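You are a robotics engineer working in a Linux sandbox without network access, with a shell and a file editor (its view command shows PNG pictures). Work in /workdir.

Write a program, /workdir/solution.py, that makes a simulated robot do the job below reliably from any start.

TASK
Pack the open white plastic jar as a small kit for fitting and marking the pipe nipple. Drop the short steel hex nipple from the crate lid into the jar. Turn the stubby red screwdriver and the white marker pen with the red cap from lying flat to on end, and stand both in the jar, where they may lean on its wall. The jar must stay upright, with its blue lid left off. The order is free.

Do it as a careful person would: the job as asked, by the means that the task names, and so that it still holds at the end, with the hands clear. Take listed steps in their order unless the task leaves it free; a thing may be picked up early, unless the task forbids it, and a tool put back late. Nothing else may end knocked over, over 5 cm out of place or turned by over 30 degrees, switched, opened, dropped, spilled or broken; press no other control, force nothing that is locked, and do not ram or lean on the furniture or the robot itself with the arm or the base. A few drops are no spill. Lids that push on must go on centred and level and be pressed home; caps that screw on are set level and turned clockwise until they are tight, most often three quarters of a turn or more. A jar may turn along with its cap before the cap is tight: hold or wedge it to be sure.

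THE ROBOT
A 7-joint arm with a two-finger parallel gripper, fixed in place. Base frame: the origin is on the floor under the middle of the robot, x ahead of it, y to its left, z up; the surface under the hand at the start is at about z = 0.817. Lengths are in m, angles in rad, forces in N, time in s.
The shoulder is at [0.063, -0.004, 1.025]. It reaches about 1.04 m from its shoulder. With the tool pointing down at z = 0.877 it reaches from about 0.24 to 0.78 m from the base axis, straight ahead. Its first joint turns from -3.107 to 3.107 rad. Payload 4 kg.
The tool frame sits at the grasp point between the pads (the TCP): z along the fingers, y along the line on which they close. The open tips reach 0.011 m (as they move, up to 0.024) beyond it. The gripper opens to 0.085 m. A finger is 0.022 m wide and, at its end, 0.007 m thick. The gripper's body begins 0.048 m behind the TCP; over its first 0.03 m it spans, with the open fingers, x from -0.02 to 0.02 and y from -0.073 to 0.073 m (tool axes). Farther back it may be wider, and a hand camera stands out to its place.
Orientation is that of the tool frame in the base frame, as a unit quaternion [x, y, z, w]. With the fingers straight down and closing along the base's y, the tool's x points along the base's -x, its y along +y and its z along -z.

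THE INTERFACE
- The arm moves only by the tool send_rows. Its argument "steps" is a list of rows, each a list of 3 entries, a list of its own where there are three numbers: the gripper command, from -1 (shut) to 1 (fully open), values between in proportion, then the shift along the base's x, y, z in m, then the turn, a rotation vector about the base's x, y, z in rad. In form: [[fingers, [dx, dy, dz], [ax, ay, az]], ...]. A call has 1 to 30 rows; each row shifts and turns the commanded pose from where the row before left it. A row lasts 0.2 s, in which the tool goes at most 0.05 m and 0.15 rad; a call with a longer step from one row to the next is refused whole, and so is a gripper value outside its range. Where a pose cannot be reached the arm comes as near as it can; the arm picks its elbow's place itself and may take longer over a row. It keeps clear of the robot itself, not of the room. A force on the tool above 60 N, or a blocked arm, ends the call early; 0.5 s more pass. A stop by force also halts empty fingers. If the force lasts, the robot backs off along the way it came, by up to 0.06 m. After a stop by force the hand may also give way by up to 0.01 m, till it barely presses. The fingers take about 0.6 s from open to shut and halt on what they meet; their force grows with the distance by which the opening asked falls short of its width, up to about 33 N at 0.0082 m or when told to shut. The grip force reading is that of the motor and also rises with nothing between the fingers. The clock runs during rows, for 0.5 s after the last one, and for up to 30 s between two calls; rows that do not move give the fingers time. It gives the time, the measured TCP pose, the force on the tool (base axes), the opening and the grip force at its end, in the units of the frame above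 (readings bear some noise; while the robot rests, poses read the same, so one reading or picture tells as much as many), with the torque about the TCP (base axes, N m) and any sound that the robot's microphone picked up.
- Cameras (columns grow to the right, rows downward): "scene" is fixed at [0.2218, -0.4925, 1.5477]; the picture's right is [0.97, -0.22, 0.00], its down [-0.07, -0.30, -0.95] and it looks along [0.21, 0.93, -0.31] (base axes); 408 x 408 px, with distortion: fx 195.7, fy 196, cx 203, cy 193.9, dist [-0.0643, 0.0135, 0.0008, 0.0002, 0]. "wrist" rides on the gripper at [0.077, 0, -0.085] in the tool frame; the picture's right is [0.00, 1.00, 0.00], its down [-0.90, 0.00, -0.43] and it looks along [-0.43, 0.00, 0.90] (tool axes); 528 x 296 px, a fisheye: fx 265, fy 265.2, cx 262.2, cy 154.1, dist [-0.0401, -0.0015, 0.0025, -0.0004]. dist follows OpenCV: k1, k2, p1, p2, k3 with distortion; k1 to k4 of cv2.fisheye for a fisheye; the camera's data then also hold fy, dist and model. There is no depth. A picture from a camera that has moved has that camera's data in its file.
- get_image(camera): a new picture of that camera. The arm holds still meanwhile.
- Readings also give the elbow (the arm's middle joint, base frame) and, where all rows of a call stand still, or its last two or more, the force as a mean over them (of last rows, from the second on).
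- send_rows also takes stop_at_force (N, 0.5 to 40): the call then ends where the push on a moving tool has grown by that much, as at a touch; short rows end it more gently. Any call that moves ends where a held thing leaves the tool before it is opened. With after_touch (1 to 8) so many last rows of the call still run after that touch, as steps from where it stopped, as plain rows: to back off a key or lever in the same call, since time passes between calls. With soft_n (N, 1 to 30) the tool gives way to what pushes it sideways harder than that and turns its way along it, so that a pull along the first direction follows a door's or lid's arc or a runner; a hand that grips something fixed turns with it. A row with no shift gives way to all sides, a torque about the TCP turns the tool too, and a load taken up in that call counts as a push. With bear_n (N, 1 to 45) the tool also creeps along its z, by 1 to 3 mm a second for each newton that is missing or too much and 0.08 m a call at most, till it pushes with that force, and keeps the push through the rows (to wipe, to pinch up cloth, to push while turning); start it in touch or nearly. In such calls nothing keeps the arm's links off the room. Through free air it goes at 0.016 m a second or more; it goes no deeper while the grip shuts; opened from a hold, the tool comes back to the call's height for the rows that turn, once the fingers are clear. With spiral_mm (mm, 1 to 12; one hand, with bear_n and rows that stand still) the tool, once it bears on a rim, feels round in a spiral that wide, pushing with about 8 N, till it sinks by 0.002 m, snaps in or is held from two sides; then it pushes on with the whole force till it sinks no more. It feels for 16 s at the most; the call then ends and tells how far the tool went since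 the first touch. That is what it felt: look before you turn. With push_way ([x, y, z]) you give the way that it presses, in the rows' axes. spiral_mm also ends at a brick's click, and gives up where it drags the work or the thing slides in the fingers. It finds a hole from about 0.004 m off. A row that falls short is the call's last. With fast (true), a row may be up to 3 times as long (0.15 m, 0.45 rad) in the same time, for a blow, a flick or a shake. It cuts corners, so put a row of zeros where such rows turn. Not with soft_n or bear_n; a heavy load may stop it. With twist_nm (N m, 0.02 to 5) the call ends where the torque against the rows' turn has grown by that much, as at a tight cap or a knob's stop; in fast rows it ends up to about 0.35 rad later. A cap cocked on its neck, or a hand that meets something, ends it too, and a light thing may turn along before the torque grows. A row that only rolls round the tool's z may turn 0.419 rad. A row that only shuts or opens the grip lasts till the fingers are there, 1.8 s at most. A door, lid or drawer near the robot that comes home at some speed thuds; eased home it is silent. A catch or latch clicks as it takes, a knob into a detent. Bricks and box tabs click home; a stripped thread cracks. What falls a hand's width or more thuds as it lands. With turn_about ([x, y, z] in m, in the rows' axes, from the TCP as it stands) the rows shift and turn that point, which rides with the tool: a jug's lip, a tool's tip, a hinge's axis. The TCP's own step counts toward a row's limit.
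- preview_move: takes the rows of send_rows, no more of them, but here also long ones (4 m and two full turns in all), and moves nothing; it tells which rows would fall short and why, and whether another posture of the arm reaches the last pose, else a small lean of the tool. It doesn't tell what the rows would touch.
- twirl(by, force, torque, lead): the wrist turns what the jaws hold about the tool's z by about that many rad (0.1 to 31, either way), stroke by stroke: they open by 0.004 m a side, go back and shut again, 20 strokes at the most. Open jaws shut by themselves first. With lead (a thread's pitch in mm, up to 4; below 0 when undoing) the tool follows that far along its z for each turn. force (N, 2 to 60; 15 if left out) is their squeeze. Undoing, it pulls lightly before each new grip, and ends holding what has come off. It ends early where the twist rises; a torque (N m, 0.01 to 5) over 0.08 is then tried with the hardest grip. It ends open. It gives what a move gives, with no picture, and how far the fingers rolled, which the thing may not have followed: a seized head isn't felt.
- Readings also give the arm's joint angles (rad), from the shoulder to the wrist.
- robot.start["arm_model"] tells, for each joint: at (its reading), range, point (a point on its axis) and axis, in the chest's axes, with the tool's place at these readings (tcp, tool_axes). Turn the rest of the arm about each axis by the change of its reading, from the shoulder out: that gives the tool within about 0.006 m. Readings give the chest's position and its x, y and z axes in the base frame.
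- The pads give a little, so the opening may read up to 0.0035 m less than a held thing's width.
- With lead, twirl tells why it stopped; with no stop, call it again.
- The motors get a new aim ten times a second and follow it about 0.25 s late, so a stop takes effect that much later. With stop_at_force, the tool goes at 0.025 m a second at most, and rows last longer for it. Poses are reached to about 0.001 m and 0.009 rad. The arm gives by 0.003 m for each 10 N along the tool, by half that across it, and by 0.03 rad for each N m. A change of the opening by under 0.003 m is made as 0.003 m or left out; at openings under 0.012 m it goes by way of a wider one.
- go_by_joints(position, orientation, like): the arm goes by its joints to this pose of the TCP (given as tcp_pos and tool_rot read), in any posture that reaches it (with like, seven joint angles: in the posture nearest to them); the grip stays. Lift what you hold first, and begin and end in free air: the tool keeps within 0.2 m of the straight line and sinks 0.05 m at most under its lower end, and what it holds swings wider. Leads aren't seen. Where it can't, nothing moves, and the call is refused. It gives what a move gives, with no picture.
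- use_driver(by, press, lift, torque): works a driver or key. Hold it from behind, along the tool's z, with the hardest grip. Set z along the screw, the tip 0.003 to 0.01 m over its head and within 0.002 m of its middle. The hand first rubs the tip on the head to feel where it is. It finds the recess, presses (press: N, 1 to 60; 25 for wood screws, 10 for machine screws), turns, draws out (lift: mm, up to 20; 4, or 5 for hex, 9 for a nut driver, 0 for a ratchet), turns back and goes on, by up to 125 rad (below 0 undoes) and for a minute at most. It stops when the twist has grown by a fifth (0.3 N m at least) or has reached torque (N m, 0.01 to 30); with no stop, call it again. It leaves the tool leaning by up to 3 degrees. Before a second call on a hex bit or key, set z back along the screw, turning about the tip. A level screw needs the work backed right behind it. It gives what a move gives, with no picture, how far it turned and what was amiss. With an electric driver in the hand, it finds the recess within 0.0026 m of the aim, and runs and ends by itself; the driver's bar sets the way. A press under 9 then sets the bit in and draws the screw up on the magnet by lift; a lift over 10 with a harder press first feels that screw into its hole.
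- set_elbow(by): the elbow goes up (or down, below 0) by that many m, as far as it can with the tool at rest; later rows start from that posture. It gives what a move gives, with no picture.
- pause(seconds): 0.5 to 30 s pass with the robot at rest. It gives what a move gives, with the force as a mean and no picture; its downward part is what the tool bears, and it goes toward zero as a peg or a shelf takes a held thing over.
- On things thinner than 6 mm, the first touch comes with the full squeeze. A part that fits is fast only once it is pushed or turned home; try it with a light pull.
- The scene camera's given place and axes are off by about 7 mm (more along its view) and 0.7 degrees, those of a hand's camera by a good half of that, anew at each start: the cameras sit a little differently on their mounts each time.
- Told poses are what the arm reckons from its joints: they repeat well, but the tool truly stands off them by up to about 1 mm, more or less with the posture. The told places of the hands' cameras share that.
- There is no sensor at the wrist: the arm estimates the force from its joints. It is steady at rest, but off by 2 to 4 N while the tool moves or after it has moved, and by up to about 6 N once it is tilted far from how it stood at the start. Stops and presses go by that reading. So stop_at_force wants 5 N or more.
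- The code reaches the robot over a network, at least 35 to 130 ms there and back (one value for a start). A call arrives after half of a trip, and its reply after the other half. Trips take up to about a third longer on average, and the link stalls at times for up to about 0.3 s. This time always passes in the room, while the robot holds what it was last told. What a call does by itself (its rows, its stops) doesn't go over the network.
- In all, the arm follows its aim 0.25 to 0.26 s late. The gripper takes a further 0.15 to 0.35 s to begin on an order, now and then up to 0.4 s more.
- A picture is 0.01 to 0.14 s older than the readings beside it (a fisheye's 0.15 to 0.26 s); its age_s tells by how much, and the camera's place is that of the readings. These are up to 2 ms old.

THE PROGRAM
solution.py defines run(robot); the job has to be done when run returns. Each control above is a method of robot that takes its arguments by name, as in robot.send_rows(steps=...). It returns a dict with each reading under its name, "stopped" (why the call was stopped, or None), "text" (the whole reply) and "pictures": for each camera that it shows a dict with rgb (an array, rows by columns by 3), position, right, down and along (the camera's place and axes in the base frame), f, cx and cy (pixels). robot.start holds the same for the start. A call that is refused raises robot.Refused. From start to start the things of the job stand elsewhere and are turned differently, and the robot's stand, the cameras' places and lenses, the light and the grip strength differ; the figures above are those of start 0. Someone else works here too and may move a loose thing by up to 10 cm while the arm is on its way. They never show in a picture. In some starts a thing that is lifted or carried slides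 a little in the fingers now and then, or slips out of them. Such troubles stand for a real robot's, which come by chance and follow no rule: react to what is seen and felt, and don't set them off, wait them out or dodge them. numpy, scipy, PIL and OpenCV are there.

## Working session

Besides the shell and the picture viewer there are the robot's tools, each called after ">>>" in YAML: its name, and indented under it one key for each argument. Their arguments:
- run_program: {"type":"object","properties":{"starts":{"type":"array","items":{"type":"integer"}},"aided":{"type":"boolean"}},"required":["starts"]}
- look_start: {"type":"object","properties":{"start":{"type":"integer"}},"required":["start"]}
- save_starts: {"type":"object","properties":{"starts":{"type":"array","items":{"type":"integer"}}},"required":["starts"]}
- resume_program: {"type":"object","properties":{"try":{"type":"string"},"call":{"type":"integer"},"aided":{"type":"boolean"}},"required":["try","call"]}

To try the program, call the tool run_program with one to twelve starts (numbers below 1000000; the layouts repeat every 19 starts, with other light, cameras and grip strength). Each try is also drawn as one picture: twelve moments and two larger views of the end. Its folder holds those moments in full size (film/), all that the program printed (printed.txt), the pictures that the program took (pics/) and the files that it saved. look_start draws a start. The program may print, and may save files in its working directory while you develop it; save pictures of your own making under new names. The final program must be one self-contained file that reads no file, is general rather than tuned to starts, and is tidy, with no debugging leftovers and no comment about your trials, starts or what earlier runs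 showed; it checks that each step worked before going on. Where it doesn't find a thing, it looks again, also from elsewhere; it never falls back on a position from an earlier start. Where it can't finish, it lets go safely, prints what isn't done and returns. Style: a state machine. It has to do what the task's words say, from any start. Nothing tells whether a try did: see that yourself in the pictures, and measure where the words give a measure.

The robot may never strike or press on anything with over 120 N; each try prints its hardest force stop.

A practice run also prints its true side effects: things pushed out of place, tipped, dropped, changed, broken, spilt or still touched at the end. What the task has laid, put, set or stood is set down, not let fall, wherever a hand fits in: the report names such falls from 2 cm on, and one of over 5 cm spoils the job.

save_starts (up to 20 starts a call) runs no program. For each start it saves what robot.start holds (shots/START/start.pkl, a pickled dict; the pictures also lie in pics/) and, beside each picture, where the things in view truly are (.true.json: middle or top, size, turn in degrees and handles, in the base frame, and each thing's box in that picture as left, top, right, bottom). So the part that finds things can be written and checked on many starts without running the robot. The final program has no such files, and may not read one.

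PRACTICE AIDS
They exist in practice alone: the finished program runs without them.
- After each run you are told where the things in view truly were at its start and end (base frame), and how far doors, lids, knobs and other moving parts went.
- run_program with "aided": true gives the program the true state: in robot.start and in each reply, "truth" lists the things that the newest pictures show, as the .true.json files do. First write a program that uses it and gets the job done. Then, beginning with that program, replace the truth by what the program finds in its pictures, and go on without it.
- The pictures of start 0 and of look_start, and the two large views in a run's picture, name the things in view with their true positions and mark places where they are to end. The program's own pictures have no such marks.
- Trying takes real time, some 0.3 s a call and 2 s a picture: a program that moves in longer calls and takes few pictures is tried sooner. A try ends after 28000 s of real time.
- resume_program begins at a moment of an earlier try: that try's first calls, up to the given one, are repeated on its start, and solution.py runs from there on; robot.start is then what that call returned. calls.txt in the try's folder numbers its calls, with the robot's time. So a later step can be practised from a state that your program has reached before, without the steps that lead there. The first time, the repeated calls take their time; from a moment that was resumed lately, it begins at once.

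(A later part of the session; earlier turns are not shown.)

>>> run_program:
  starts: [0,1]
  aided: true

```text
start 0: the program ran to its end; ended at 288 s after 189 calls; force stops 0; side effects: none; picture: runs/007_start0/film.png
truly, at the start (base frame, m): steel hex nipple middle [0.682, 0.231, 0.81], turned 88.0 degrees; white parts jar middle [0.286, 0.333, 0.861], turned -153.0 degrees; stubby screwdriver middle [0.43, 0.246, 0.833], turned -86.0 degrees; marker pen middle [0.411, 0.42, 0.826], turned -90.0 degrees; marker cap middle [0.359, 0.419, 0.825], turned -90.0 degrees
truly, at the end (base frame, m): steel hex nipple middle [0.265, 0.364, 0.831], turned 135.0 degrees; white parts jar middle [0.281, 0.346, 0.861], turned -155.0 degrees; stubby screwdriver middle [0.272, 0.35, 0.864], turned -16.0 degrees; marker pen middle [0.301, 0.337, 0.894], turned -85.0 degrees; 53 mm O-ring middle [0.566, 0.233, 0.804], turned -90.0 degrees; 45 mm O-ring middle [0.574, 0.246, 0.808], turned -90.0 degrees; flat flange gasket middle [0.567, 0.235, 0.801], turned -90.0 degrees; 9 x 16 x 3.5 mm stem seal middle [0.572, 0.241, 0.803], turned -90.0 degrees; 28 x 50 x 5 mm rod seal middle [0.578, 0.347, 0.804], turned -90.0 degrees; 43 x 59 x 6.5 mm piston seal middle [0.565, 0.426, 0.812], turned -90.0 degrees; 64 mm O-ring middle [0.571, 0.427, 0.817], turned -90.0 degrees; grey rubber washer middle [0.584, 0.345, 0.801], turned -90.0 degrees; 46 mm O-ring middle [0.599, 0.349, 0.815], turned -91.0 degrees; 28 x 50 x 7 mm rod seal middle [0.596, 0.343, 0.81], turned -90.0 degrees; grey rubber diaphragm middle [0.567, 0.426, 0.801], turned -90.0 degrees; 42 x 65 x 7 mm piston seal middle [0.573, 0.425, 0.805], turned -90.0 degrees
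hd=162 pitch=-1
[176 266s cpu0.5] carry w 0.0172 load mar c=[0.0304, -0.0006, 0.0494] hd=-1 pitch=41
    call 178 send_rows | stopped in row 3: the force on the tool changed by as much as was aske |  [0.2842, 0.3399, 0.9441] 0.0172 [-0.1, -0.9, 0.5] 
[180 276s cpu0.0] stand mar c=[0.3011, 0.3363, 0.8887] hd=-106 pitch=-89 off [ 0.0151 -0.0077] tilt 49
[188 286s cpu0.1] inspect jar [0.281 0.346] scr c=[0.272, 0.35, 0.864] hd=164 pitch=74 | mar c=[0.301, 0.3369, 0.8885] hd=-90 pitch=-89 | nip c=[0.265, 0.364, 0.831] hd=-135 pitch=0
All three things are in the jar.
[189 288s cpu0.0] finish 



                                                                                                                                                                                                                                                                                                                                                                                                                                                                                                                                                                                                                                                                                                                                                                                                                                                                                                                                                                                                                                                                                                                                                                                                                                                                                                                                                                                                                                                                                                                                                                                                                                                                                                                                                                                                                                                                          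                                                                                                  .

start 1: the program ran to its end; ended at 186 s after 126 calls; force stops 0; side effects: none; picture: runs/007_start1/film.png
truly, at the start (base frame, m): steel hex nipple middle [0.732, 0.282, 0.81], turned 88.0 degrees; white parts jar middle [0.348, 0.34, 0.861], turned 111.0 degrees; stubby screwdriver middle [0.46, 0.072, 0.833], turned -55.0 degrees; marker pen middle [0.461, 0.47, 0.826], turned -90.0 degrees
truly, at the end (base frame, m): steel hex nipple middle [0.337, 0.33, 0.831], turned 126.0 degrees; white parts jar middle [0.348, 0.333, 0.861], turned 112.0 degrees; stubby screwdriver middle [0.35, 0.333, 0.85], turned -70.0 degrees; marker cap middle [0.338, 0.307, 0.934], turned -157.0 degrees; 53 mm O-ring middle [0.616, 0.283, 0.804], turned -90.0 degrees; flat flange gasket middle [0.616, 0.285, 0.801], turned -90.0 degrees; 45 mm O-ring middle [0.624, 0.296, 0.808], turned -90.0 degrees; 9 x 16 x 3.5 mm stem seal middle [0.622, 0.291, 0.803], turned -90.0 degrees; 28 x 50 x 5 mm rod seal middle [0.628, 0.397, 0.804], turned -90.0 degrees; o-ring bag middle [0.645, 0.285, 0.804]; grey rubber washer middle [0.634, 0.395, 0.801], turned -90.0 degrees; 28 x 50 x 7 mm rod seal middle [0.646, 0.394, 0.81], turned -90.0 degrees; 46 mm O-ring middle [0.649, 0.399, 0.815], turned -91.0 degrees; rod seal bag middle [0.646, 0.387, 0.804]; 43 x 59 x 6.5 mm piston seal middle [0.615, 0.476, 0.812], turned -90.0 degrees; 14 mm O-ring middle [0.664, 0.285, 0.802], turned -90.0 degrees
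, 0.8259] hd=-179 pitch=-1
[113 164s cpu0.5] carry w 0.0200 load mar c=[0.0305, -0.0007, 0.0486] hd=179 pitch=-39
    call 115 send_rows | stopped in row 3: the force on the tool changed by as much as was aske |  [0.3523, 0.2915, 0.9421] 0.02 [-0.2, 4.0, 2.3] 
[117 174s cpu0.0] stand mar c=[0.3408, 0.3063, 0.8879] hd=-149 pitch=89 off [-0.0072 -0.0267] tilt 51
[125 185s cpu0.1] inspect jar [0.348 0.333] scr c=[0.35, 0.333, 0.85] hd=111 pitch=48 | mar c=[0.3389, 0.3079, 0.8875] hd=-135 pitch=88 | nip c=[0.337, 0.33, 0.831] hd=-144 pitch=0
Not packed: screwdriver.
[126 186s cpu0.0] finish 



                                                                                                                                                                                                                                                                                                                                                                                                                                                                                                                                                                                                                                                                                                                                                                                                                                                                                                                                                                                                                                                                                                                                                                                                                                                                                                                                                                                                                                                                                                                                                                                                                                                                                                                                                                                                                                                                          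                                                                                                  .
```

```bash
cd /workdir && ls && ls runs && cat build.sh && wc -l src/* && cat src/a_head.py src/b_arm.py
```

```text
__pycache__
build.sh
exp1.py
exp2.py
exp3.py
explib.py
kin.py
pics
runs
shots
solution.py
src
start0
tmp
tools.py
002_start1
003_start0
004_start0
005_start19
005_start38
005_start57
006_start38
007_start0
007_start1
#!/bin/bash
cd /workdir/src
case $1 in
 truth) cat a_head.py b_arm.py c_truth.py d_plan.py e_job.py z_debug.py $2 > ../solution.py;;
 debug) cat a_head.py b_arm.py c_eyes.py d_plan.py e_job.py z_debug.py $2 > ../solution.py;;
 final) cat a_head.py b_arm.py c_eyes.py d_plan.py e_job.py > ../solution.py;;
esac
python3 -m py_compile ../solution.py
   85 src/a_head.py
  142 src/b_arm.py
   52 src/c_truth.py
  204 src/d_plan.py
  297 src/e_job.py
   38 src/z_debug.py
  818 total
"""Pack the open jar: drop the hex nipple in, then stand the screwdriver and the marker in it.

A rod (screwdriver, marker) is gripped near one end with the hand slanted along it, so that
pitching the hand by a right angle brings it on end.  A rod that lies badly for that is first
turned on the bench.  Things are found with the wrist camera, and every step is checked.
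"""
from collections import namedtuple

import cv2
import numpy as np
from scipy.optimize import least_squares
from scipy.spatial.transform import Rotation

rad = np.radians
UP = np.array([0.0, 0.0, 1.0])

BENCH = 0.817                   # height of the plank that the jar stands on
LID = BENCH - 0.017             # height of the crate lid between the planks
JAR_RIM = BENCH + 0.088
JAR_FLOOR = BENCH + 0.004
JAR_BORE, JAR_LIP, JAR_RADIUS = 0.039, 0.041, 0.044


# ------------------------------------------------------------------ things

def unit(v):
    return v / (np.linalg.norm(v, axis=-1, keepdims=True) + 1e-12)


def level(angle):
    return np.array([np.cos(angle), np.sin(angle), 0.0])


def heading(v):
    return np.arctan2(v[1], v[0])


class Shape:
    """A body of revolution, from (station, radius) pairs in mm; lying, its axis is `rest` high."""

    def __init__(self, name, outline, width, rest):
        self.name, self.width, self.rest = name, width, rest
        stations, self.radii = np.array(outline, float).T / 1000
        self.half = stations[-1] / 2
        self.stations = stations - self.half

    def radius(self, s):
        return np.interp(s, self.stations, self.radii)


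NIPPLE = Shape("nipple", [(0, 9), (15, 9.5), (15.1, 12), (21.9, 12), (22, 9.5), (37, 9)], 0.024, 0.0105)
SCREWDRIVER = Shape("screwdriver", [(0, 0.5), (4, 3), (39.9, 3), (40, 10), (41.5, 12.5), (45, 13.7), (51, 12.7),
                                    (56, 15), (63, 16.8), (75, 17.5), (85, 17.8), (90, 14), (93.5, 8), (95, 0)],
                    0.036, 0.0165)
MARKER = Shape("marker", [(0, 7.5), (2, 8.8), (135, 9), (137, 7.5)], 0.020, 0.009)


class Thing(namedtuple("Thing", "shape centre axis")):
    """A shape at a place; the axis runs from tip to butt, or from tail to cap."""

    def at(self, s):
        return self.centre + np.multiply.outer(s, self.axis)

    def balls(self):
        """Centres and radii of balls that fill it."""
        s = np.linspace(-self.shape.half, self.shape.half, int(self.shape.half / 0.003))
        r = self.shape.radius(s)
        inner = self.shape.half - 0.6 * r
        return self.at(np.clip(s, -inner, inner)), r

    def lowest(self):
        return np.min(self.at(self.shape.stations)[:, 2] - self.shape.radii * np.hypot(*self.axis[:2]))

    def highest(self):
        return np.max(self.at(self.shape.stations)[:, 2] + self.shape.radii * np.hypot(*self.axis[:2]))

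    def lean(self):
        return np.arccos(min(1.0, abs(self.axis[2])))

    def in_tool(self, pose):
        return Thing(self.shape, (self.centre - pose.p) @ pose.R, self.axis @ pose.R)

    def in_base(self, pose):
        return Thing(self.shape, pose.p + pose.R @ self.centre, pose.R @ self.axis)


# ------------------------------------------------------------------ the arm

class Pose(namedtuple("Pose", "p yaw tilt")):
    """A TCP pose whose fingers close level.  The camera faces `yaw`; `tilt` swings the fingers that way."""

    @property
    def R(self):
        ahead, s, c = level(self.yaw), np.sin(self.tilt), np.cos(self.tilt)
        return np.column_stack([-c * ahead - s * UP, level(self.yaw + np.pi / 2), s * ahead - c * UP])

    def shifted(self, by):
        return self._replace(p=self.p + by)


def finger_reach(opening):
    """How far the finger tips lie beyond the TCP."""
    return np.sqrt(0.0572 ** 2 - (opening / 2 - 0.005) ** 2) - 0.0322


def hand_points(opening):
    """Points on the hull of fingers, palm, wrist and camera, in the tool frame."""
    tip, y = finger_reach(opening), opening / 2
    sections = np.array([(tip, 0.011, y, y + 0.007), (tip - 0.010, 0.011, y, y + 0.007),
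                         (tip - 0.012, 0.011, y, y + 0.0135), (tip - 0.037, 0.011, y, y + 0.0135),
                         (tip - 0.040, 0.019, y, y + 0.016), (tip - 0.045, 0.019, y, y + 0.034),
                         (-0.048, 0.020, 0, min(y + 0.05, 0.073)), (-0.080, 0.030, 0, 0.073)])[::-1]
    points = []
    for z in np.concatenate([np.arange(tip, tip - 0.05, -0.003), np.arange(tip - 0.05, -0.08, -0.007)]):
        x, near, far = (np.interp(z, sections[:, 0], sections[:, k]) for k in (1, 2, 3))
        points += [(a, side * b, z) for a in (-x, 0, x) for b in np.linspace(near, far, 4) for side in (1, -1)]
    ring = np.array([level(a) for a in np.linspace(0, 2 * np.pi, 20, endpoint=False)])
    wrist = [0.047 * ring - z * UP for z in np.arange(0.09, 0.31, 0.015)]
    camera = [r * ring + (x, 0, z) for x, z, r in ((0.075, -0.068, 0.022), (0.08, -0.085, 0.027),
                                                   (0.08, -0.11, 0.027), (0.05, -0.16, 0.04))]
    return np.vstack([points, *wrist, *camera])


class Arm:
    """Moves the tool, and knows which poses the joints allow."""

    def __init__(self, robot):
        self.robot, self.reading, self.grip_command = robot, robot.start, 1.0
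        model = robot.start["arm_model"]
        joints = np.array(model["point"])
        self.shoulder = np.array(robot.start["chest position"]) + (*joints[0, :2], joints[1, 2])
        self.links = np.linalg.norm(np.diff([*joints[1::2], model["tcp"]], axis=0), axis=1)
        self.limits = np.array(model["range"])

    @property
    def p(self):
        return np.array(self.reading["tcp_pos"])

    @property
    def R(self):
        return Rotation.from_quat(self.reading["tool_rot"]).as_matrix()

    @property
    def opening(self):
        return self.reading["grip_width"]

    @property
    def pose(self):
        R = self.R
        yaw = heading(R[:, 1]) - np.pi / 2
        return Pose(self.p, yaw, np.arctan2(R[:, 2] @ level(yaw), -R[2, 2]))

    def polar(self, point):
        """Bearing and distance of a point from the arm's first axis."""
        offset = point[:2] - self.shoulder[:2]
        return heading(offset), np.linalg.norm(offset)

    def joints(self, pose):
        """Joint angles with the elbow straight up, or None out of reach."""
        upper, fore, hand = self.links
        R = pose.R
        wrist = pose.p - hand * R[:, 2] - self.shoulder
        bend = (wrist @ wrist - upper ** 2 - fore ** 2) / (2 * upper * fore)
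        if abs(bend) > 1:
            return None
        turn, elbow = heading(wrist), np.arccos(bend)
        lift = np.arctan2(np.hypot(*wrist[:2]), wrist[2]) - np.arctan2(fore * np.sin(elbow), upper + fore * bend)
        forearm = Pose(None, turn, np.pi - lift - elbow).R
        W = forearm.T @ R
        return np.array([turn, lift, 0, elbow, -heading(W[:, 2]), np.arccos(W[2, 2]), np.arctan2(W[2, 1], W[2, 0])])

    def slack(self, *poses):
        """The least room (rad) that any joint has left, to its end or to a stretched elbow or wrist."""
        least = np.inf
        for pose in poses:
            q = self.joints(pose)
            if q is None:
                return -1.0
            least = min(least, np.min(q - self.limits[:, 0]), np.min(self.limits[:, 1] - q), q[3] - 0.2, q[5] - 0.2)
        return least

    def sweep(self, a, b):
        """Poses from a to b round the arm's first axis, never rolling the wrist through its stop."""
        def spread(pose):
            bearing, distance = self.polar(pose.p)
            return np.array([bearing, distance, pose.p[2], (pose.yaw - bearing) % (2 * np.pi), pose.tilt])
        start, end = spread(a), spread(b)
        change = end - start
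        way = np.linalg.norm([change[0] * max(start[1], end[1]), change[1], change[2]])
        count = int(max(way / 0.03, np.hypot(change[0] + change[3], change[4]) / 0.11)) + 1
        return [Pose(np.append(self.shoulder[:2] + distance * level(bearing)[:2], z), bearing + roll, tilt)
                for bearing, distance, z, roll, tilt in np.linspace(start, end, count + 1)]

    def follow(self, poses, step=0.04, **options):
        """Go through the poses in straight pieces; tells whether the last one was reached unstopped."""
        rows, p, R = [], self.p, self.R
        for pose in poses:
            shift, turn = pose.p - p, Rotation.from_matrix(pose.R @ R.T).as_rotvec()
            count = int(max(np.linalg.norm(shift) / step, np.linalg.norm(turn) / 0.14)) + 1
            rows += [[self.grip_command, (shift / count).tolist(), (turn / count).tolist()]] * count
            p, R = pose.p, pose.R
        if not options:
            rows.append([self.grip_command, [0, 0, 0], [0, 0, 0]])
        for first in range(0, len(rows), 30):
            self.reading = self.robot.send_rows(steps=rows[first:first + 30], **options)
            if self.reading["stopped"]:
                return False
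        return self.is_at(poses[-1])

    def is_at(self, pose):
        return np.linalg.norm(self.p - pose.p) < 0.004 and Rotation.from_matrix(pose.R @ self.R.T).magnitude() < 0.03

    def swing(self, pose):
        """Go by the joints, in free air, into the posture with the elbow up."""
        like = self.joints(pose)
        try:
            self.reading = self.robot.go_by_joints(position=pose.p.tolist(), like=like.tolist(),
                                                   orientation=Rotation.from_matrix(pose.R).as_quat().tolist())
        except self.robot.Refused:
            return False
        return self.is_at(pose)

    def grip(self, opening):
        """Set the fingers' opening; 0 is the full squeeze."""
        self.grip_command = float(np.clip(opening / 0.0425 - 1, -1, 1))
        self.reading = self.robot.send_rows(steps=[[self.grip_command, [0, 0, 0], [0, 0, 0]]])
```

```bash
cd /workdir && cat src/c_truth.py src/d_plan.py
```

```text
CAMERA_MOUNT = np.array([0.077, 0.0, -0.085])
def from_truth(T):
    T={t['name']:t for t in T}; out={}
    if 'white parts jar' in T: out['jar']=np.array([*T['white parts jar']['centre'][:2],JAR_RIM])
    t=T.get('steel hex nipple')
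    if t: out[NIPPLE]=Thing(NIPPLE,np.array(t['centre']),level(rad(t['yaw']+90)) if abs(t['tilt']-90)<45 else UP)
    t=T.get('stubby screwdriver')
    if t:
        ax=unit(np.array(t['handles'][0])-t['centre'])
        if abs(ax[2])<0.5: ax=-level(rad(t['yaw']))*np.hypot(*ax[:2])+ax[2]*UP
        out[SCREWDRIVER]=Thing(SCREWDRIVER,np.array(t['centre']),ax)
    t=T.get('marker pen'); c=T.get('marker cap')
    if t:
        ax=unit(np.array(c['centre'])-t['centre']) if c else level(rad(t['yaw']-90))
        out[MARKER]=Thing(MARKER,np.array(t['centre'])+0.0055*ax,ax)
    return out
class Eyes:
    def __init__(s,robot,arm): s.robot,s.arm=robot,arm
    def look(s):
        r=s.robot.get_image(camera='wrist'); return from_truth(r['truth'])
    def note(s,v,w):
        if 'jar' in v: w.jar=v['jar']
        for sh in (SCREWDRIVER,MARKER):
            if sh in v: w.things[sh]=v[sh]
    def guesses(s,v,sh,w): return [v[sh]] if sh in v else []
    def measure(s,vs,g,w):
        for v in vs: s.note(v,w)
        return vs[-1].get(g.shape)
    def confirm(s,v,vs,t,w):
        n=v.get(t.shape)
        if n is None or np.linalg.norm(n.centre-t.centre)>0.01: return None
        return n if n.axis@t.axis>0 else n._replace(axis=-n.axis)
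    def bare_test(s,vs,w,t):
        m=s.marker0
        def f(laid,margin):
            d=np.array([m.axis@(p-m.centre) for p in laid.at(np.array([-1,1])*laid.shape.half)])
            return d.max()<0.18-margin and d.min()>-0.115+margin/2
        return f
    def in_hand(s,v,load): return v[load.shape].in_tool(s.arm.pose) if load.shape in v and load.shape is not NIPPLE else load
    def follow_jar(s,v,w,load):
        if 'jar' in v: w.jar=v['jar']
        return True
    def contents(s,vs,w):
        for v in vs:
            s.note(v,w)
            if NIPPLE in v: w.things[NIPPLE]=v[NIPPLE]
_note=Eyes.note
def note2(s,v,w):
    if MARKER in v and not hasattr(s,'marker0'): s.marker0=v[MARKER]._replace(axis=level(np.pi) if v[MARKER].centre[1]>0 else level(np.pi/2))
    _note(s,v,w)
Eyes.note=note2

# ------------------------------------------------------------------ planning

class World:
    """Where the jar and the things were last seen."""

    def __init__(self):
        self.jar = None             # middle of the rim
        self.things = {}

    def gap(self, points, radii=0.0, ignore=None):
        """The least distance from these points (or balls) to the jar's wall and to the things."""
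        across = np.linalg.norm(points[:, :2] - self.jar[:2], axis=1)
        outside = np.maximum(JAR_BORE - across, across - JAR_RADIUS)
        above = points[:, 2] - JAR_RIM
        gaps = np.where(above > 0, np.hypot(np.maximum(outside, 0), above), outside)
        for shape, thing in self.things.items():
            if shape is not ignore:
                centres, sizes = thing.balls()
                near = np.linalg.norm(points - thing.centre, axis=1) < shape.half + 0.05
                distance = np.linalg.norm(points[near, None] - centres, axis=2) - sizes
                gaps[near] = np.minimum(gaps[near], distance.min(axis=1))
        return np.min(gaps - radii)

    def in_jar(self, thing):
        lower_end = thing.at(-np.sign(thing.axis[2]) * thing.shape.half)
        return np.linalg.norm(lower_end[:2] - self.jar[:2]) < JAR_RADIUS and lower_end[2] < JAR_RIM - 0.03

    def ceiling(self, ignore=None):
        """The height above which the way is free."""
        return max([JAR_RIM] + [t.highest() for s, t in self.things.items() if s is not ignore]) + 0.02


Grip = namedtuple("Grip", "station turn tilt width opening")    # turn: the hand's yaw less the thing's heading


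def grip_pose(thing, grip):
    """The pose whose pads lie across the thing at the grip's station, their corners just off the ground."""
    point = thing.at(grip.station)
    below = min(thing.shape.rest, point[2] - thing.lowest()) - 0.0012
    past = min((below - 0.011 * abs(np.sin(grip.tilt))) / np.cos(grip.tilt), 0.014)
    pose = Pose(point, heading(thing.axis) + grip.turn, grip.tilt)
    return pose.shifted((past - finger_reach(grip.width)) * pose.R[:, 2])


def packing_grips(shape):
    """Grips from which a thing can go straight into the jar, the best first."""
    if shape is NIPPLE:
        sides = [Grip(0, turn, rad(tilt), 0.024, 0.034) for tilt in (0, -15, 15, -30, 30, -42) for turn in (0, np.pi)]
        ends = [Grip(0, turn, rad(tilt), 0.037, 0.048) for tilt in (0, -15, 15, -30, 30, -42) for turn in rad([90, 270])]
        return sides + ends
    if shape is SCREWDRIVER:
        return [Grip(0.028, 0, rad(tilt), 0.036, 0.056) for tilt in (-52, -47, -56)]
    return [Grip(0.040 * end, turn, rad(tilt), 0.018, 0.038)
            for tilt in (-40, -34) for end, turn in ((-1, np.pi), (1, 0))]


def turning_grips(shape):
    """Grips for moving a rod on the bench, the best first."""
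    stations = (0.020, 0.028, -0.015) if shape is SCREWDRIVER else (0, -0.02, 0.02, -0.045, 0.045)
    return [Grip(s, turn, rad(tilt), 2 * shape.radius(s), 2 * shape.radius(s) + margin)
            for margin in (0.02, 0.01) for s in stations for tilt in (0, -15, 15, -30, 30, -45) for turn in (0, np.pi)]


class Planner:
    """Chooses grips, ways and release poses that the arm reaches and that touch nothing."""

    def __init__(self, arm, world):
        self.arm, self.world = arm, world
        self.hulls = {}

    def hull(self, pose, opening):
        key = round(opening, 3)
        if key not in self.hulls:
            self.hulls[key] = hand_points(key)
        return pose.p + self.hulls[key] @ pose.R.T

    def raised(self, pose, height, load=None):
        """The pose, lifted till hand and load (given in the tool frame) are above that height."""
        lowest = self.hull(pose, 0.03)[:, 2].min()
        if load:
            lowest = min(lowest, load.in_base(pose).lowest())
        return pose.shifted(max(0.0, height - lowest) * UP)

    def route(self, a, b, height, load=None):
        """Poses up from a, across above that height and down to b; None where the joints forbid it."""
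        top_a, top_b = self.raised(a, height, load), self.raised(b, height, load)
        best, best_slack = None, 0.03
        for tilt in (None, rad(-15), 0.0, rad(-30), rad(15)):
            stops = [top_a, top_b]
            if tilt is not None:
                stops[1:1] = [top_a._replace(tilt=tilt), top_b._replace(tilt=tilt)]
            poses = [self.raised(pose, height, load)
                     for start, end in zip(stops, stops[1:]) for pose in self.arm.sweep(start, end)]
            slack = self.arm.slack(*poses[1:], b)
            if slack > best_slack:
                best, best_slack = poses + [b], slack
            if slack > 0.12:
                break
        return best

    def view_pose(self, point, height):
        """A pose with the camera that high above the point, looking down as nearly as the arm can."""
        bearing = self.arm.polar(point)[0]
        for back in (0, 0.05, 0.1, 0.15, 0.2, -0.05, -0.1):
            for tilt in rad([-25, -35, -12, 0]):
                pose = Pose(np.zeros(3), bearing + np.pi, tilt)
                pose = pose.shifted((*point[:2], height) - pose.R @ CAMERA_MOUNT - back * level(bearing))
                if self.arm.slack(pose) > 0.1:
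                    return pose
        return None

    def rate_grip(self, thing, grip):
        """Room for the hand (m) and for the joints (rad) on the way down to this grip."""
        pose = grip_pose(thing, grip)
        slack = self.arm.slack(pose, self.raised(pose, self.world.ceiling()))
        if slack <= 0:
            return -1.0, slack
        hull = self.hull(pose, grip.opening)
        if hull[(hull - pose.p) @ pose.R[:, 2] < -0.04, 2].min() < thing.lowest() + 0.012:
            return -1.0, slack
        return self.world.gap(hull, ignore=thing.shape), slack

    def choose_grip(self, thing, grips, gap=0.008, slack=0.12):
        for grip in grips:
            room = self.rate_grip(thing, grip)
            if room[0] > gap and room[1] > slack:
                return grip
        return None

    def choose_lay(self, thing, grip, is_bare):
        """A place and heading near by where the rod, held in that grip, can be laid for packing."""
        shape = thing.shape
        held, start = thing.at(grip.station), grip_pose(thing, grip)
        load = thing.in_tool(start)
        options = []
        for distance in (0, 0.03, 0.06, 0.09, 0.12, 0.16):
            for way in np.linspace(0, 2 * np.pi, 12 if distance else 1, endpoint=False):
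                spot = np.append(held[:2] + distance * level(way)[:2], BENCH + shape.rest)
                bearing = self.arm.polar(spot)[0]
                for side in rad([90, -90, 110, -110, 130, -130, 70, -70]):
                    axis = level(bearing + side)
                    swing = np.arccos(np.clip(axis @ unit(thing.axis * (1, 1, 0)), -1, 1))
                    cost = distance + 0.01 * swing + 0.03 * abs(abs(side) - rad(100))
                    options.append((cost, Thing(shape, spot - grip.station * axis, axis)))
        for margin in (0.04, 0.02):
            for _, laid in sorted(options, key=lambda option: option[0]):
                if not is_bare(laid, margin) or self.world.gap(*laid.balls(), ignore=shape) < margin:
                    continue
                end = grip_pose(laid, grip)
                if (self.choose_grip(laid, [grip], 0.01) and self.choose_grip(laid, packing_grips(shape), 0.02, 0.2)
                        and self.route(start, end, self.world.ceiling(), load)):
                    return laid
        return None

    def choose_foot(self, shape, end, avoid):
        """Where on the jar's floor an upright rod has room, as near the middle as may be."""
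        best, best_score = None, -np.inf
        for x in np.arange(-0.027, 0.0271, 0.0015):
            for y in np.arange(-0.027, 0.0271, 0.0015):
                off = np.hypot(x, y)
                foot = np.append(self.world.jar[:2] + (x, y), JAR_FLOOR)
                if off + shape.radii.max() > JAR_BORE or any(np.linalg.norm((x, y) - a) < 0.008 for a in avoid):
                    continue
                gap = self.world.gap(*Thing(shape, foot + shape.half * UP, end * UP).balls(), ignore=shape)
                score = 10 * min(gap, 0.006) - off
                if score > best_score:
                    best, best_score = foot, score
        return best

    def choose_stand(self, load, foot, start):
        """The pose that holds the rod (tool frame) upright on `foot`, with most room to let go."""
        end = -np.sign(load.axis[0] + load.axis[2])
        down = -end * load.axis
        tilt, tip = np.arctan2(down[0], down[2]), load.at(-end * load.shape.half)
        height, options = self.world.ceiling(load.shape), []
        for yaw in rad(np.arange(0, 360, 10)):
            pose = Pose(np.zeros(3), yaw, tilt)
            pose = pose.shifted(foot - pose.R @ tip)
            slack = self.arm.slack(pose, self.raised(pose, height, load))
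            if slack > 0.08:
                gap = self.world.gap(self.hull(pose, load.shape.width + 0.008), ignore=load.shape)
                roll = [(p.yaw - self.arm.polar(p.p)[0]) % (2 * np.pi) for p in (start, pose)]
                if gap > -0.002:
                    options.append((200 * min(gap, 0.005) + 3 * min(slack, 0.3) - 0.15 * abs(roll[0] - roll[1]), pose))
        for _, pose in sorted(options, key=lambda option: -option[0]):
            if self.route(start, self.raised(pose, height, load), height, load):
                return pose
        return None

    def choose_drop(self, load, opening, start):
        """The pose that holds the nipple (tool frame) deep in the jar, to one side of its middle."""
        bearing = self.arm.polar(self.world.jar)[0]
        roll = np.clip((start.yaw - self.arm.polar(start.p)[0]) % (2 * np.pi), rad(60), rad(300))
        pose = Pose(self.world.jar + 0.04 * UP, bearing + roll, 0.0)
        pose = pose.shifted(0.011 * pose.R[:, 0])
        while pose.p[2] > JAR_FLOOR + 0.04:
            lower = pose.shifted(-0.002 * UP)
            if min(self.world.gap(self.hull(lower, opening), ignore=NIPPLE),
                   self.world.gap(*load.in_base(lower).balls(), ignore=NIPPLE)) < 0.003:
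                break
            pose = lower
        return pose
```

```bash
cd /workdir && cat src/e_job.py src/z_debug.py; cat tools.py
```

```text
# ------------------------------------------------------------------ the job

class Job:
    """The state machine: each state is a method that returns the next one, or None at the end."""

    ORDER = (NIPPLE, SCREWDRIVER, MARKER)
    TRIES = 9                   # for each thing
    MAX_LEAN = rad(38)

    def __init__(self, robot):
        self.arm, self.world = Arm(robot), World()
        self.planner, self.eyes = Planner(self.arm, self.world), Eyes(robot, self.arm)
        self.home = self.arm.polar(self.arm.p)[0]
        self.tries = dict.fromkeys(self.ORDER, 0)
        self.packed = set()
        self.shape = self.grip = self.lay = self.load = None
        self.failed_grips, self.blocked_feet = [], []

    # -- moves

    def travel(self, pose):
        """Go over everything to the pose."""
        arm = self.arm
        height = self.world.ceiling(self.load and self.shape)
        for _ in range(2):
            route = self.planner.route(arm.pose, pose, height, self.load)
            if route and arm.follow(route):
                return True
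            if self.load and not self.holding():
                return False
            free = [self.planner.raised(p, height + 0.06, self.load) for p in (arm.pose, pose)]
            arm.follow(free[:1])
            if arm.slack(free[1]) < 0 or not arm.swing(free[1]):
                free[1] = self.planner.view_pose(0.45 * level(arm.polar(pose.p)[0]), BENCH + 0.42)
                arm.swing(free[1])
        return False

    def look_from(self, point, height):
        pose = self.planner.view_pose(point, height)
        if pose is None or not self.travel(self.planner.raised(pose, self.world.ceiling())):
            return []
        if abs(self.arm.reading["joint angles"][2]) > 0.3 and self.arm.p[2] > self.world.ceiling() + 0.07:
            self.arm.swing(self.arm.pose)
        return [self.eyes.look()]

    def look_closely(self, point):
        """Two views from above, a little apart."""
        side = 0.04 * level(self.arm.polar(point)[0] + np.pi / 2)
        return self.look_from(point + side, BENCH + 0.3) + self.look_from(point - side, BENCH + 0.26)

    def holding(self):
        return self.grip.width - 0.007 < self.arm.opening < self.grip.width + 0.005

    def let_go(self):
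        """Open a little and draw the fingers back along their length."""
        self.arm.grip(self.arm.opening + 0.008)
        self.load = None
        pose = self.arm.pose
        self.arm.follow([pose.shifted(0.01 * UP - 0.05 * pose.R[:, 2])], step=0.012)

    # -- states

    def survey(self):
        """Look round till the jar and both rods have been seen."""
        self.arm.swing(self.planner.view_pose(self.arm.shoulder + 0.4 * level(self.home), BENCH + 0.36))
        for offset in rad([0, -45, 45, -90, 90, -22, 22, -68, 68]):
            for view in self.look_from(self.arm.shoulder + 0.4 * level(self.home + offset), BENCH + 0.34):
                self.eyes.note(view, self.world)
            if self.world.jar is not None and SCREWDRIVER in self.world.things and MARKER in self.world.things:
                break
        if self.world.jar is None:
            print("The jar was not found.")
            return self.finish
        return self.choose

    def choose(self):
        """Take up the first thing that is not in the jar yet."""
        self.load = None
        for shape in self.ORDER:
            if shape not in self.packed and self.tries[shape] < self.TRIES:
                if shape is not self.shape:
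                    self.failed_grips, self.blocked_feet = [], []
                self.shape = shape
                self.tries[shape] += 1
                return self.locate
        return self.finish

    def search_points(self):
        known = self.world.things.get(self.shape)
        if known:
            yield known.centre
        for distance in (0.66, 0.4) if self.shape is NIPPLE else (0.4, 0.66):
            for offset in rad([0, -35, 35, -70, 70]):
                yield self.arm.shoulder + distance * level(self.home + offset)

    def locate(self):
        """Find the thing where it was last seen or, failing that, anywhere on the bench."""
        shape, world = self.shape, self.world
        self.arm.grip(0.085)
        for point in list(self.search_points()):
            for view in self.look_from(point, BENCH + 0.3):
                self.eyes.note(view, world)
                for guess in self.eyes.guesses(view, shape, world):
                    views = self.look_closely(guess.centre)
                    thing = self.eyes.measure(views, guess, world)
                    if thing:
                        world.things[shape] = thing
                        self.views = views
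                        return self.inspect if world.in_jar(thing) else self.plan
        world.things.pop(shape, None)
        self.tries[shape] += 3
        return self.inspect

    def plan(self):
        """Choose a grip that packs the thing or, if there is none, one that lays it better."""
        thing, planner = self.world.things[self.shape], self.planner
        self.lay = None
        packing = [g for g in packing_grips(self.shape) if g not in self.failed_grips]
        turning = [g for g in turning_grips(self.shape) if g not in self.failed_grips and self.shape is not NIPPLE]
        for gap, slack in ((0.008, 0.12), (0.002, 0.06), (-0.006, 0.06)):
            self.grip = planner.choose_grip(thing, packing, gap, slack)
            if self.grip:
                return self.pick
            for grip in turning:
                if planner.choose_grip(thing, [grip], gap, slack):
                    self.grip = grip
                    self.lay = planner.choose_lay(thing, grip, self.eyes.bare_test(self.views, self.world, thing))
                    if self.lay:
                        return self.pick
        self.failed_grips = []
        self.tries[self.shape] += 2
        return self.choose

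    def pick(self):
        """Hover, make sure that the thing still lies there, grip it and lift it."""
        arm, grip, thing = self.arm, self.grip, self.world.things[self.shape]
        arm.grip(grip.opening)
        hover = grip_pose(thing, grip).shifted(0.06 * UP)
        if not self.travel(self.planner.raised(hover, self.world.ceiling())):
            self.failed_grips.append(grip)
            return self.choose
        for height in (None, 0.045):
            if height:
                arm.follow([grip_pose(thing, grip).shifted(height * UP)])
            view = self.eyes.look()
            thing = self.eyes.confirm(view, self.views, thing, self.world)
            if thing is None:
                return self.choose
        self.world.things[self.shape] = thing
        pose = grip_pose(thing, grip)
        arm.follow([pose.shifted(0.035 * UP)])
        arm.follow([pose], stop_at_force=6)
        if arm.p[2] < pose.p[2] + 0.004:
            arm.grip(0)
            if self.holding():
                self.load = thing.in_tool(arm.pose)
                self.load = self.load._replace(centre=self.load.centre * (1, 0, 1))
                arm.follow([arm.pose.shifted(0.025 * UP)], step=0.015)
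                return self.turn if self.lay else self.carry
            arm.grip(grip.opening)
        self.failed_grips.append(grip)
        arm.follow([arm.pose.shifted(0.05 * UP)])
        return self.choose

    def lost(self):
        """The thing has left the fingers: look for it from where it fell."""
        print(f"The {self.shape.name} slipped out of the fingers.")
        self.world.things[self.shape] = self.load.in_base(self.arm.pose)._replace(axis=level(0))
        self.world.things[self.shape].centre[2] = BENCH + self.shape.rest
        return self.choose

    def turn(self):
        """Lay the rod down with its new heading."""
        arm, world, load = self.arm, self.world, self.load
        end = grip_pose(self.lay, self.grip)
        above = end.shifted(0.025 * UP)
        route = self.planner.route(arm.pose, above, max(BENCH, world.things[self.shape].lowest()) + 0.02, load)
        if route and all(min(world.gap(self.planner.hull(p, arm.opening), ignore=self.shape),
                             world.gap(*load.in_base(p).balls(), ignore=self.shape)) > 0.004 for p in route[2:]):
            arrived = self.holding() and arm.follow(route)
        else:
            arrived = self.holding() and self.travel(above)
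        if not self.holding():
            return self.lost
        if not arrived:
            self.failed_grips.append(self.grip)
        return self.set_down

    def set_down(self):
        """Lower the thing till it touches the bench, and let go."""
        arm = self.arm
        arm.follow([arm.pose.shifted((LID - 0.005 - self.load.in_base(arm.pose).lowest()) * UP)], stop_at_force=6)
        self.world.things[self.shape] = self.load.in_base(arm.pose)
        arm.grip(self.grip.opening)
        self.load = None
        arm.follow([arm.pose.shifted(0.05 * UP)], step=0.02)
        return self.choose

    def release_pose(self):
        """Where the hand is to let go, for the load as it now sits in the fingers."""
        if self.shape is NIPPLE:
            return self.planner.choose_drop(self.load, self.arm.opening + 0.007, self.arm.pose)
        end = -np.sign(self.load.axis[0] + self.load.axis[2])
        foot = self.planner.choose_foot(self.shape, end, self.blocked_feet)
        return None if foot is None else self.planner.choose_stand(self.load, foot, self.arm.pose)

    def carry(self):
        """Bring the thing beside the jar, look at both, then bring it over the jar and look again."""
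        world, height = self.world, self.world.ceiling(self.shape)
        if not self.holding():
            return self.lost
        release = self.release_pose()
        if release is None:
            return self.put_back
        beside = world.jar + 0.07 * level(self.arm.polar(world.jar)[0]) + 0.04 * level(release.yaw)
        goals = [Pose(beside, release.yaw, 0.0), None]
        for goal in goals:
            arrived = self.travel(self.planner.raised(goal or release, height, self.load))
            if not self.holding():
                return self.lost
            if not arrived:
                return self.put_back
            view = self.eyes.look()
            self.load = self.eyes.in_hand(view, self.load)
            if goal and not self.eyes.follow_jar(view, world, self.load):
                return self.put_back
            release = self.release_pose()
            if release is None:
                return self.put_back
        self.release = release
        return self.drop if self.shape is NIPPLE else self.stand

    def put_back(self):
        """Take the thing back to where it lay."""
        self.failed_grips.append(self.grip)
        self.travel(grip_pose(self.world.things[self.shape], self.grip).shifted(0.03 * UP))
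        return self.set_down if self.holding() else self.lost

    def drop(self):
        """Reach into the jar and let the nipple go."""
        arm = self.arm
        arm.follow([self.planner.raised(self.release, JAR_RIM + 0.008, self.load)])
        arm.follow([self.release], stop_at_force=6)
        self.world.things[NIPPLE] = self.load.in_base(arm.pose)
        self.let_go()
        return self.inspect

    def stand(self):
        """Lower the rod till it touches the jar's floor, and let go."""
        arm, release = self.arm, self.release
        above = self.planner.raised(release, self.world.ceiling(self.shape), self.load)
        if not self.travel(above):
            return self.put_back if self.holding() else self.lost
        arm.follow([release.shifted(-0.004 * UP)], stop_at_force=5)
        if not self.holding():
            self.world.things.pop(self.shape)
            self.load = None
            arm.follow([above])
            return self.inspect
        if arm.p[2] > release.p[2] + 0.012:
            foot = self.load.in_base(release).centre
            self.blocked_feet.append(foot[:2] - self.world.jar[:2])
            arm.follow([above], step=0.02)
            return self.carry if len(self.blocked_feet) < 4 else self.put_back
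        self.world.things[self.shape] = self.load.in_base(arm.pose)
        self.let_go()
        return self.inspect

    def inspect(self):
        """Look into the jar and note what is packed."""
        self.load = None
        self.arm.follow([self.planner.raised(self.arm.pose, self.world.ceiling())])
        self.arm.grip(0.085)
        side = 0.025 * level(self.arm.polar(self.world.jar)[0] + np.pi / 2)
        views = []
        for shift in (side, 0, -side):
            views += self.look_from(self.world.jar + shift, BENCH + 0.3)
        self.eyes.contents(views, self.world)
        self.packed = {shape for shape, thing in self.world.things.items()
                       if self.world.in_jar(thing) and (shape is NIPPLE or thing.lean() < self.MAX_LEAN)}
        for shape, thing in self.world.things.items():
            if self.world.in_jar(thing) and shape not in self.packed:
                self.tries[shape] = self.TRIES
        return self.choose

    def finish(self):
        """Take the hand clear and tell what is left undone."""
        self.arm.follow([self.planner.raised(self.arm.pose, self.world.ceiling() + 0.08)])
        undone = [shape.name for shape in self.ORDER if shape not in self.packed]
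        print("Not packed: " + ", ".join(undone) + "." if undone else "All three things are in the jar.")


def run(robot):
    state = Job(robot).survey
    while state:
        state = state()

import pickle, sys, traceback, time as _time
class _Spy:
    def __init__(s,robot): s.r=robot; s.start=robot.start; s.Refused=robot.Refused; s.log=[]; s.last=robot.start; s.state=''; s.n=0; s.verbose=[]
    def __getattr__(s,name):
        f=getattr(s.r,name)
        def g(**k):
            r=f(**k); s.n+=1
            if name=='get_image':
                import cv2
                p=dict(r['pictures'][k['camera']]); p['png']=cv2.imencode('.png',p.pop('rgb'))[1].tobytes()
                s.log.append(dict(state=s.state,call=s.n,pic=p,truth=r.get('truth'),reading={a:b for a,b in s.last.items() if a not in('pictures','truth')},shape=s.job.shape and s.job.shape.name,held=s.job.load is not None))
            elif 'tcp_pos' in r:
                s.last=r
                bad='out of reach' in r['text']
                if r['stopped'] or bad: print('    call',s.n,name,'|',(r['stopped'] or '')[:70],'|','SHORT' if bad else '',r['tcp_pos'],r['grip_width'],r['contact_force'],r['joint angles'] if bad else '')
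                elif name=='go_by_joints': print('    call',s.n,'by joints')
            return r
        return g
def _d(t): return '%s c=%s hd=%.0f pitch=%.0f'%(t.shape.name[:3],np.round(t.centre,4).tolist(),np.degrees(heading(t.axis)),np.degrees(np.arcsin(np.clip(t.axis[2],-1,1))))
def run(robot):
    spy=_Spy(robot); job=Job(spy); spy.job=job; state=job.survey
    if '_resume' in globals(): state=_resume(job)
    try:
        while state:
            spy.state=n=state.__name__; t0=_time.process_time()
            state=state()
            extra=''
            if n=='locate' and job.shape in job.world.things: extra=_d(job.world.things[job.shape])+' jar %s'%np.round(job.world.jar[:2],4)
            if n=='plan': extra='%s lay %s'%(job.grip and np.round([job.grip.station,np.degrees(job.grip.turn),np.degrees(job.grip.tilt),job.grip.opening],3).tolist(),job.lay and _d(job.lay))
            if n in('pick','carry') and job.load: extra='w %.4f load %s'%(job.arm.opening,_d(job.load))
            if n=='pick' and job.shape in job.world.things: extra+=' at '+_d(job.world.things[job.shape])
            if n in('stand','drop') and job.shape in job.world.things: extra=_d(job.world.things[job.shape])+' off %s tilt %.0f'%(np.round(job.world.things[job.shape].centre[:2]-job.world.jar[:2],4),np.degrees(job.release.tilt))
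            if n=='inspect': extra='jar %s '%np.round(job.world.jar[:2],4)+' | '.join(_d(t) for t in job.world.things.values() if job.world.in_jar(t))
            if n!='choose': print('[%d %.0fs cpu%.1f] %s %s'%(spy.n,spy.last['time'],_time.process_time()-t0,n,extra))
    finally:
        pickle.dump(spy.log,open('log.pkl','wb'))
        print('\n'*3+' '*1900+'.')
import numpy as np, cv2, pickle, json, glob
def sheet(ims,name,cols=3,scale=1,labels=None):
    ims=[cv2.resize(np.ascontiguousarray(i),None,fx=scale,fy=scale,interpolation=cv2.INTER_CUBIC) if scale!=1 else np.ascontiguousarray(i).copy() for i in ims]
    ims=[np.dstack([i]*3) if i.ndim==2 else i for i in ims]
    h=max(i.shape[0] for i in ims); w=max(i.shape[1] for i in ims)
    out=np.zeros((h*((len(ims)+cols-1)//cols),w*cols,3),np.uint8)
    for k,i in enumerate(ims):
        cv2.putText(i,str(k if labels is None else labels[k]),(3,14),0,0.5,(255,255,0),1)
        out[k//cols*h:k//cols*h+i.shape[0],k%cols*w:k%cols*w+i.shape[1]]=i
    cv2.imwrite(name,out[:,:,::-1])
def project(pic,P):
    d=np.asarray(P,float)-pic['position']
    x,y,z=d@pic['right'],d@pic['down'],d@pic['along']
    k=pic['dist']
    if pic['model']=='fisheye':
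        r=np.hypot(x,y)+1e-12; t=np.arctan2(r,z); t2=t*t
        s=t*(1+t2*(k[0]+t2*(k[1]+t2*(k[2]+t2*k[3]))))/r
        a,b=x*s,y*s
    else:
        a,b=x/z,y/z; r2=a*a+b*b; s=1+r2*(k[0]+r2*(k[1]+r2*k[4]))
        a,b=a*s+2*k[2]*a*b+k[3]*(r2+2*a*a),b*s+k[2]*(r2+2*b*b)+2*k[3]*a*b
    return np.stack([pic['cx']+pic['f']*a,pic['cy']+pic['fy']*b],-1)
def ortho(pic,c,half,res,z):
    n=int(round(2*half/res)); g=(np.arange(n)-(n-1)/2)*res
    X,Y=np.meshgrid(c[0]+g,c[1]+g,indexing='ij')
    uv=project(pic,np.stack([X,Y,np.full_like(X,z)],-1)).astype(np.float32)
    return cv2.remap(pic['rgb'],uv[...,0],uv[...,1],cv2.INTER_CUBIC)
def grid(im,res,step=0.01):
    im=im.copy(); n=im.shape[0]; c=(n-1)/2
    for k in range(-30,31):
        for l in range(-30,31):
            cv2.circle(im,(int(round(c+k*step/res)),int(round(c+l*step/res))),2 if (k or l) else 4,(0,255,0),-1)
    return im
```

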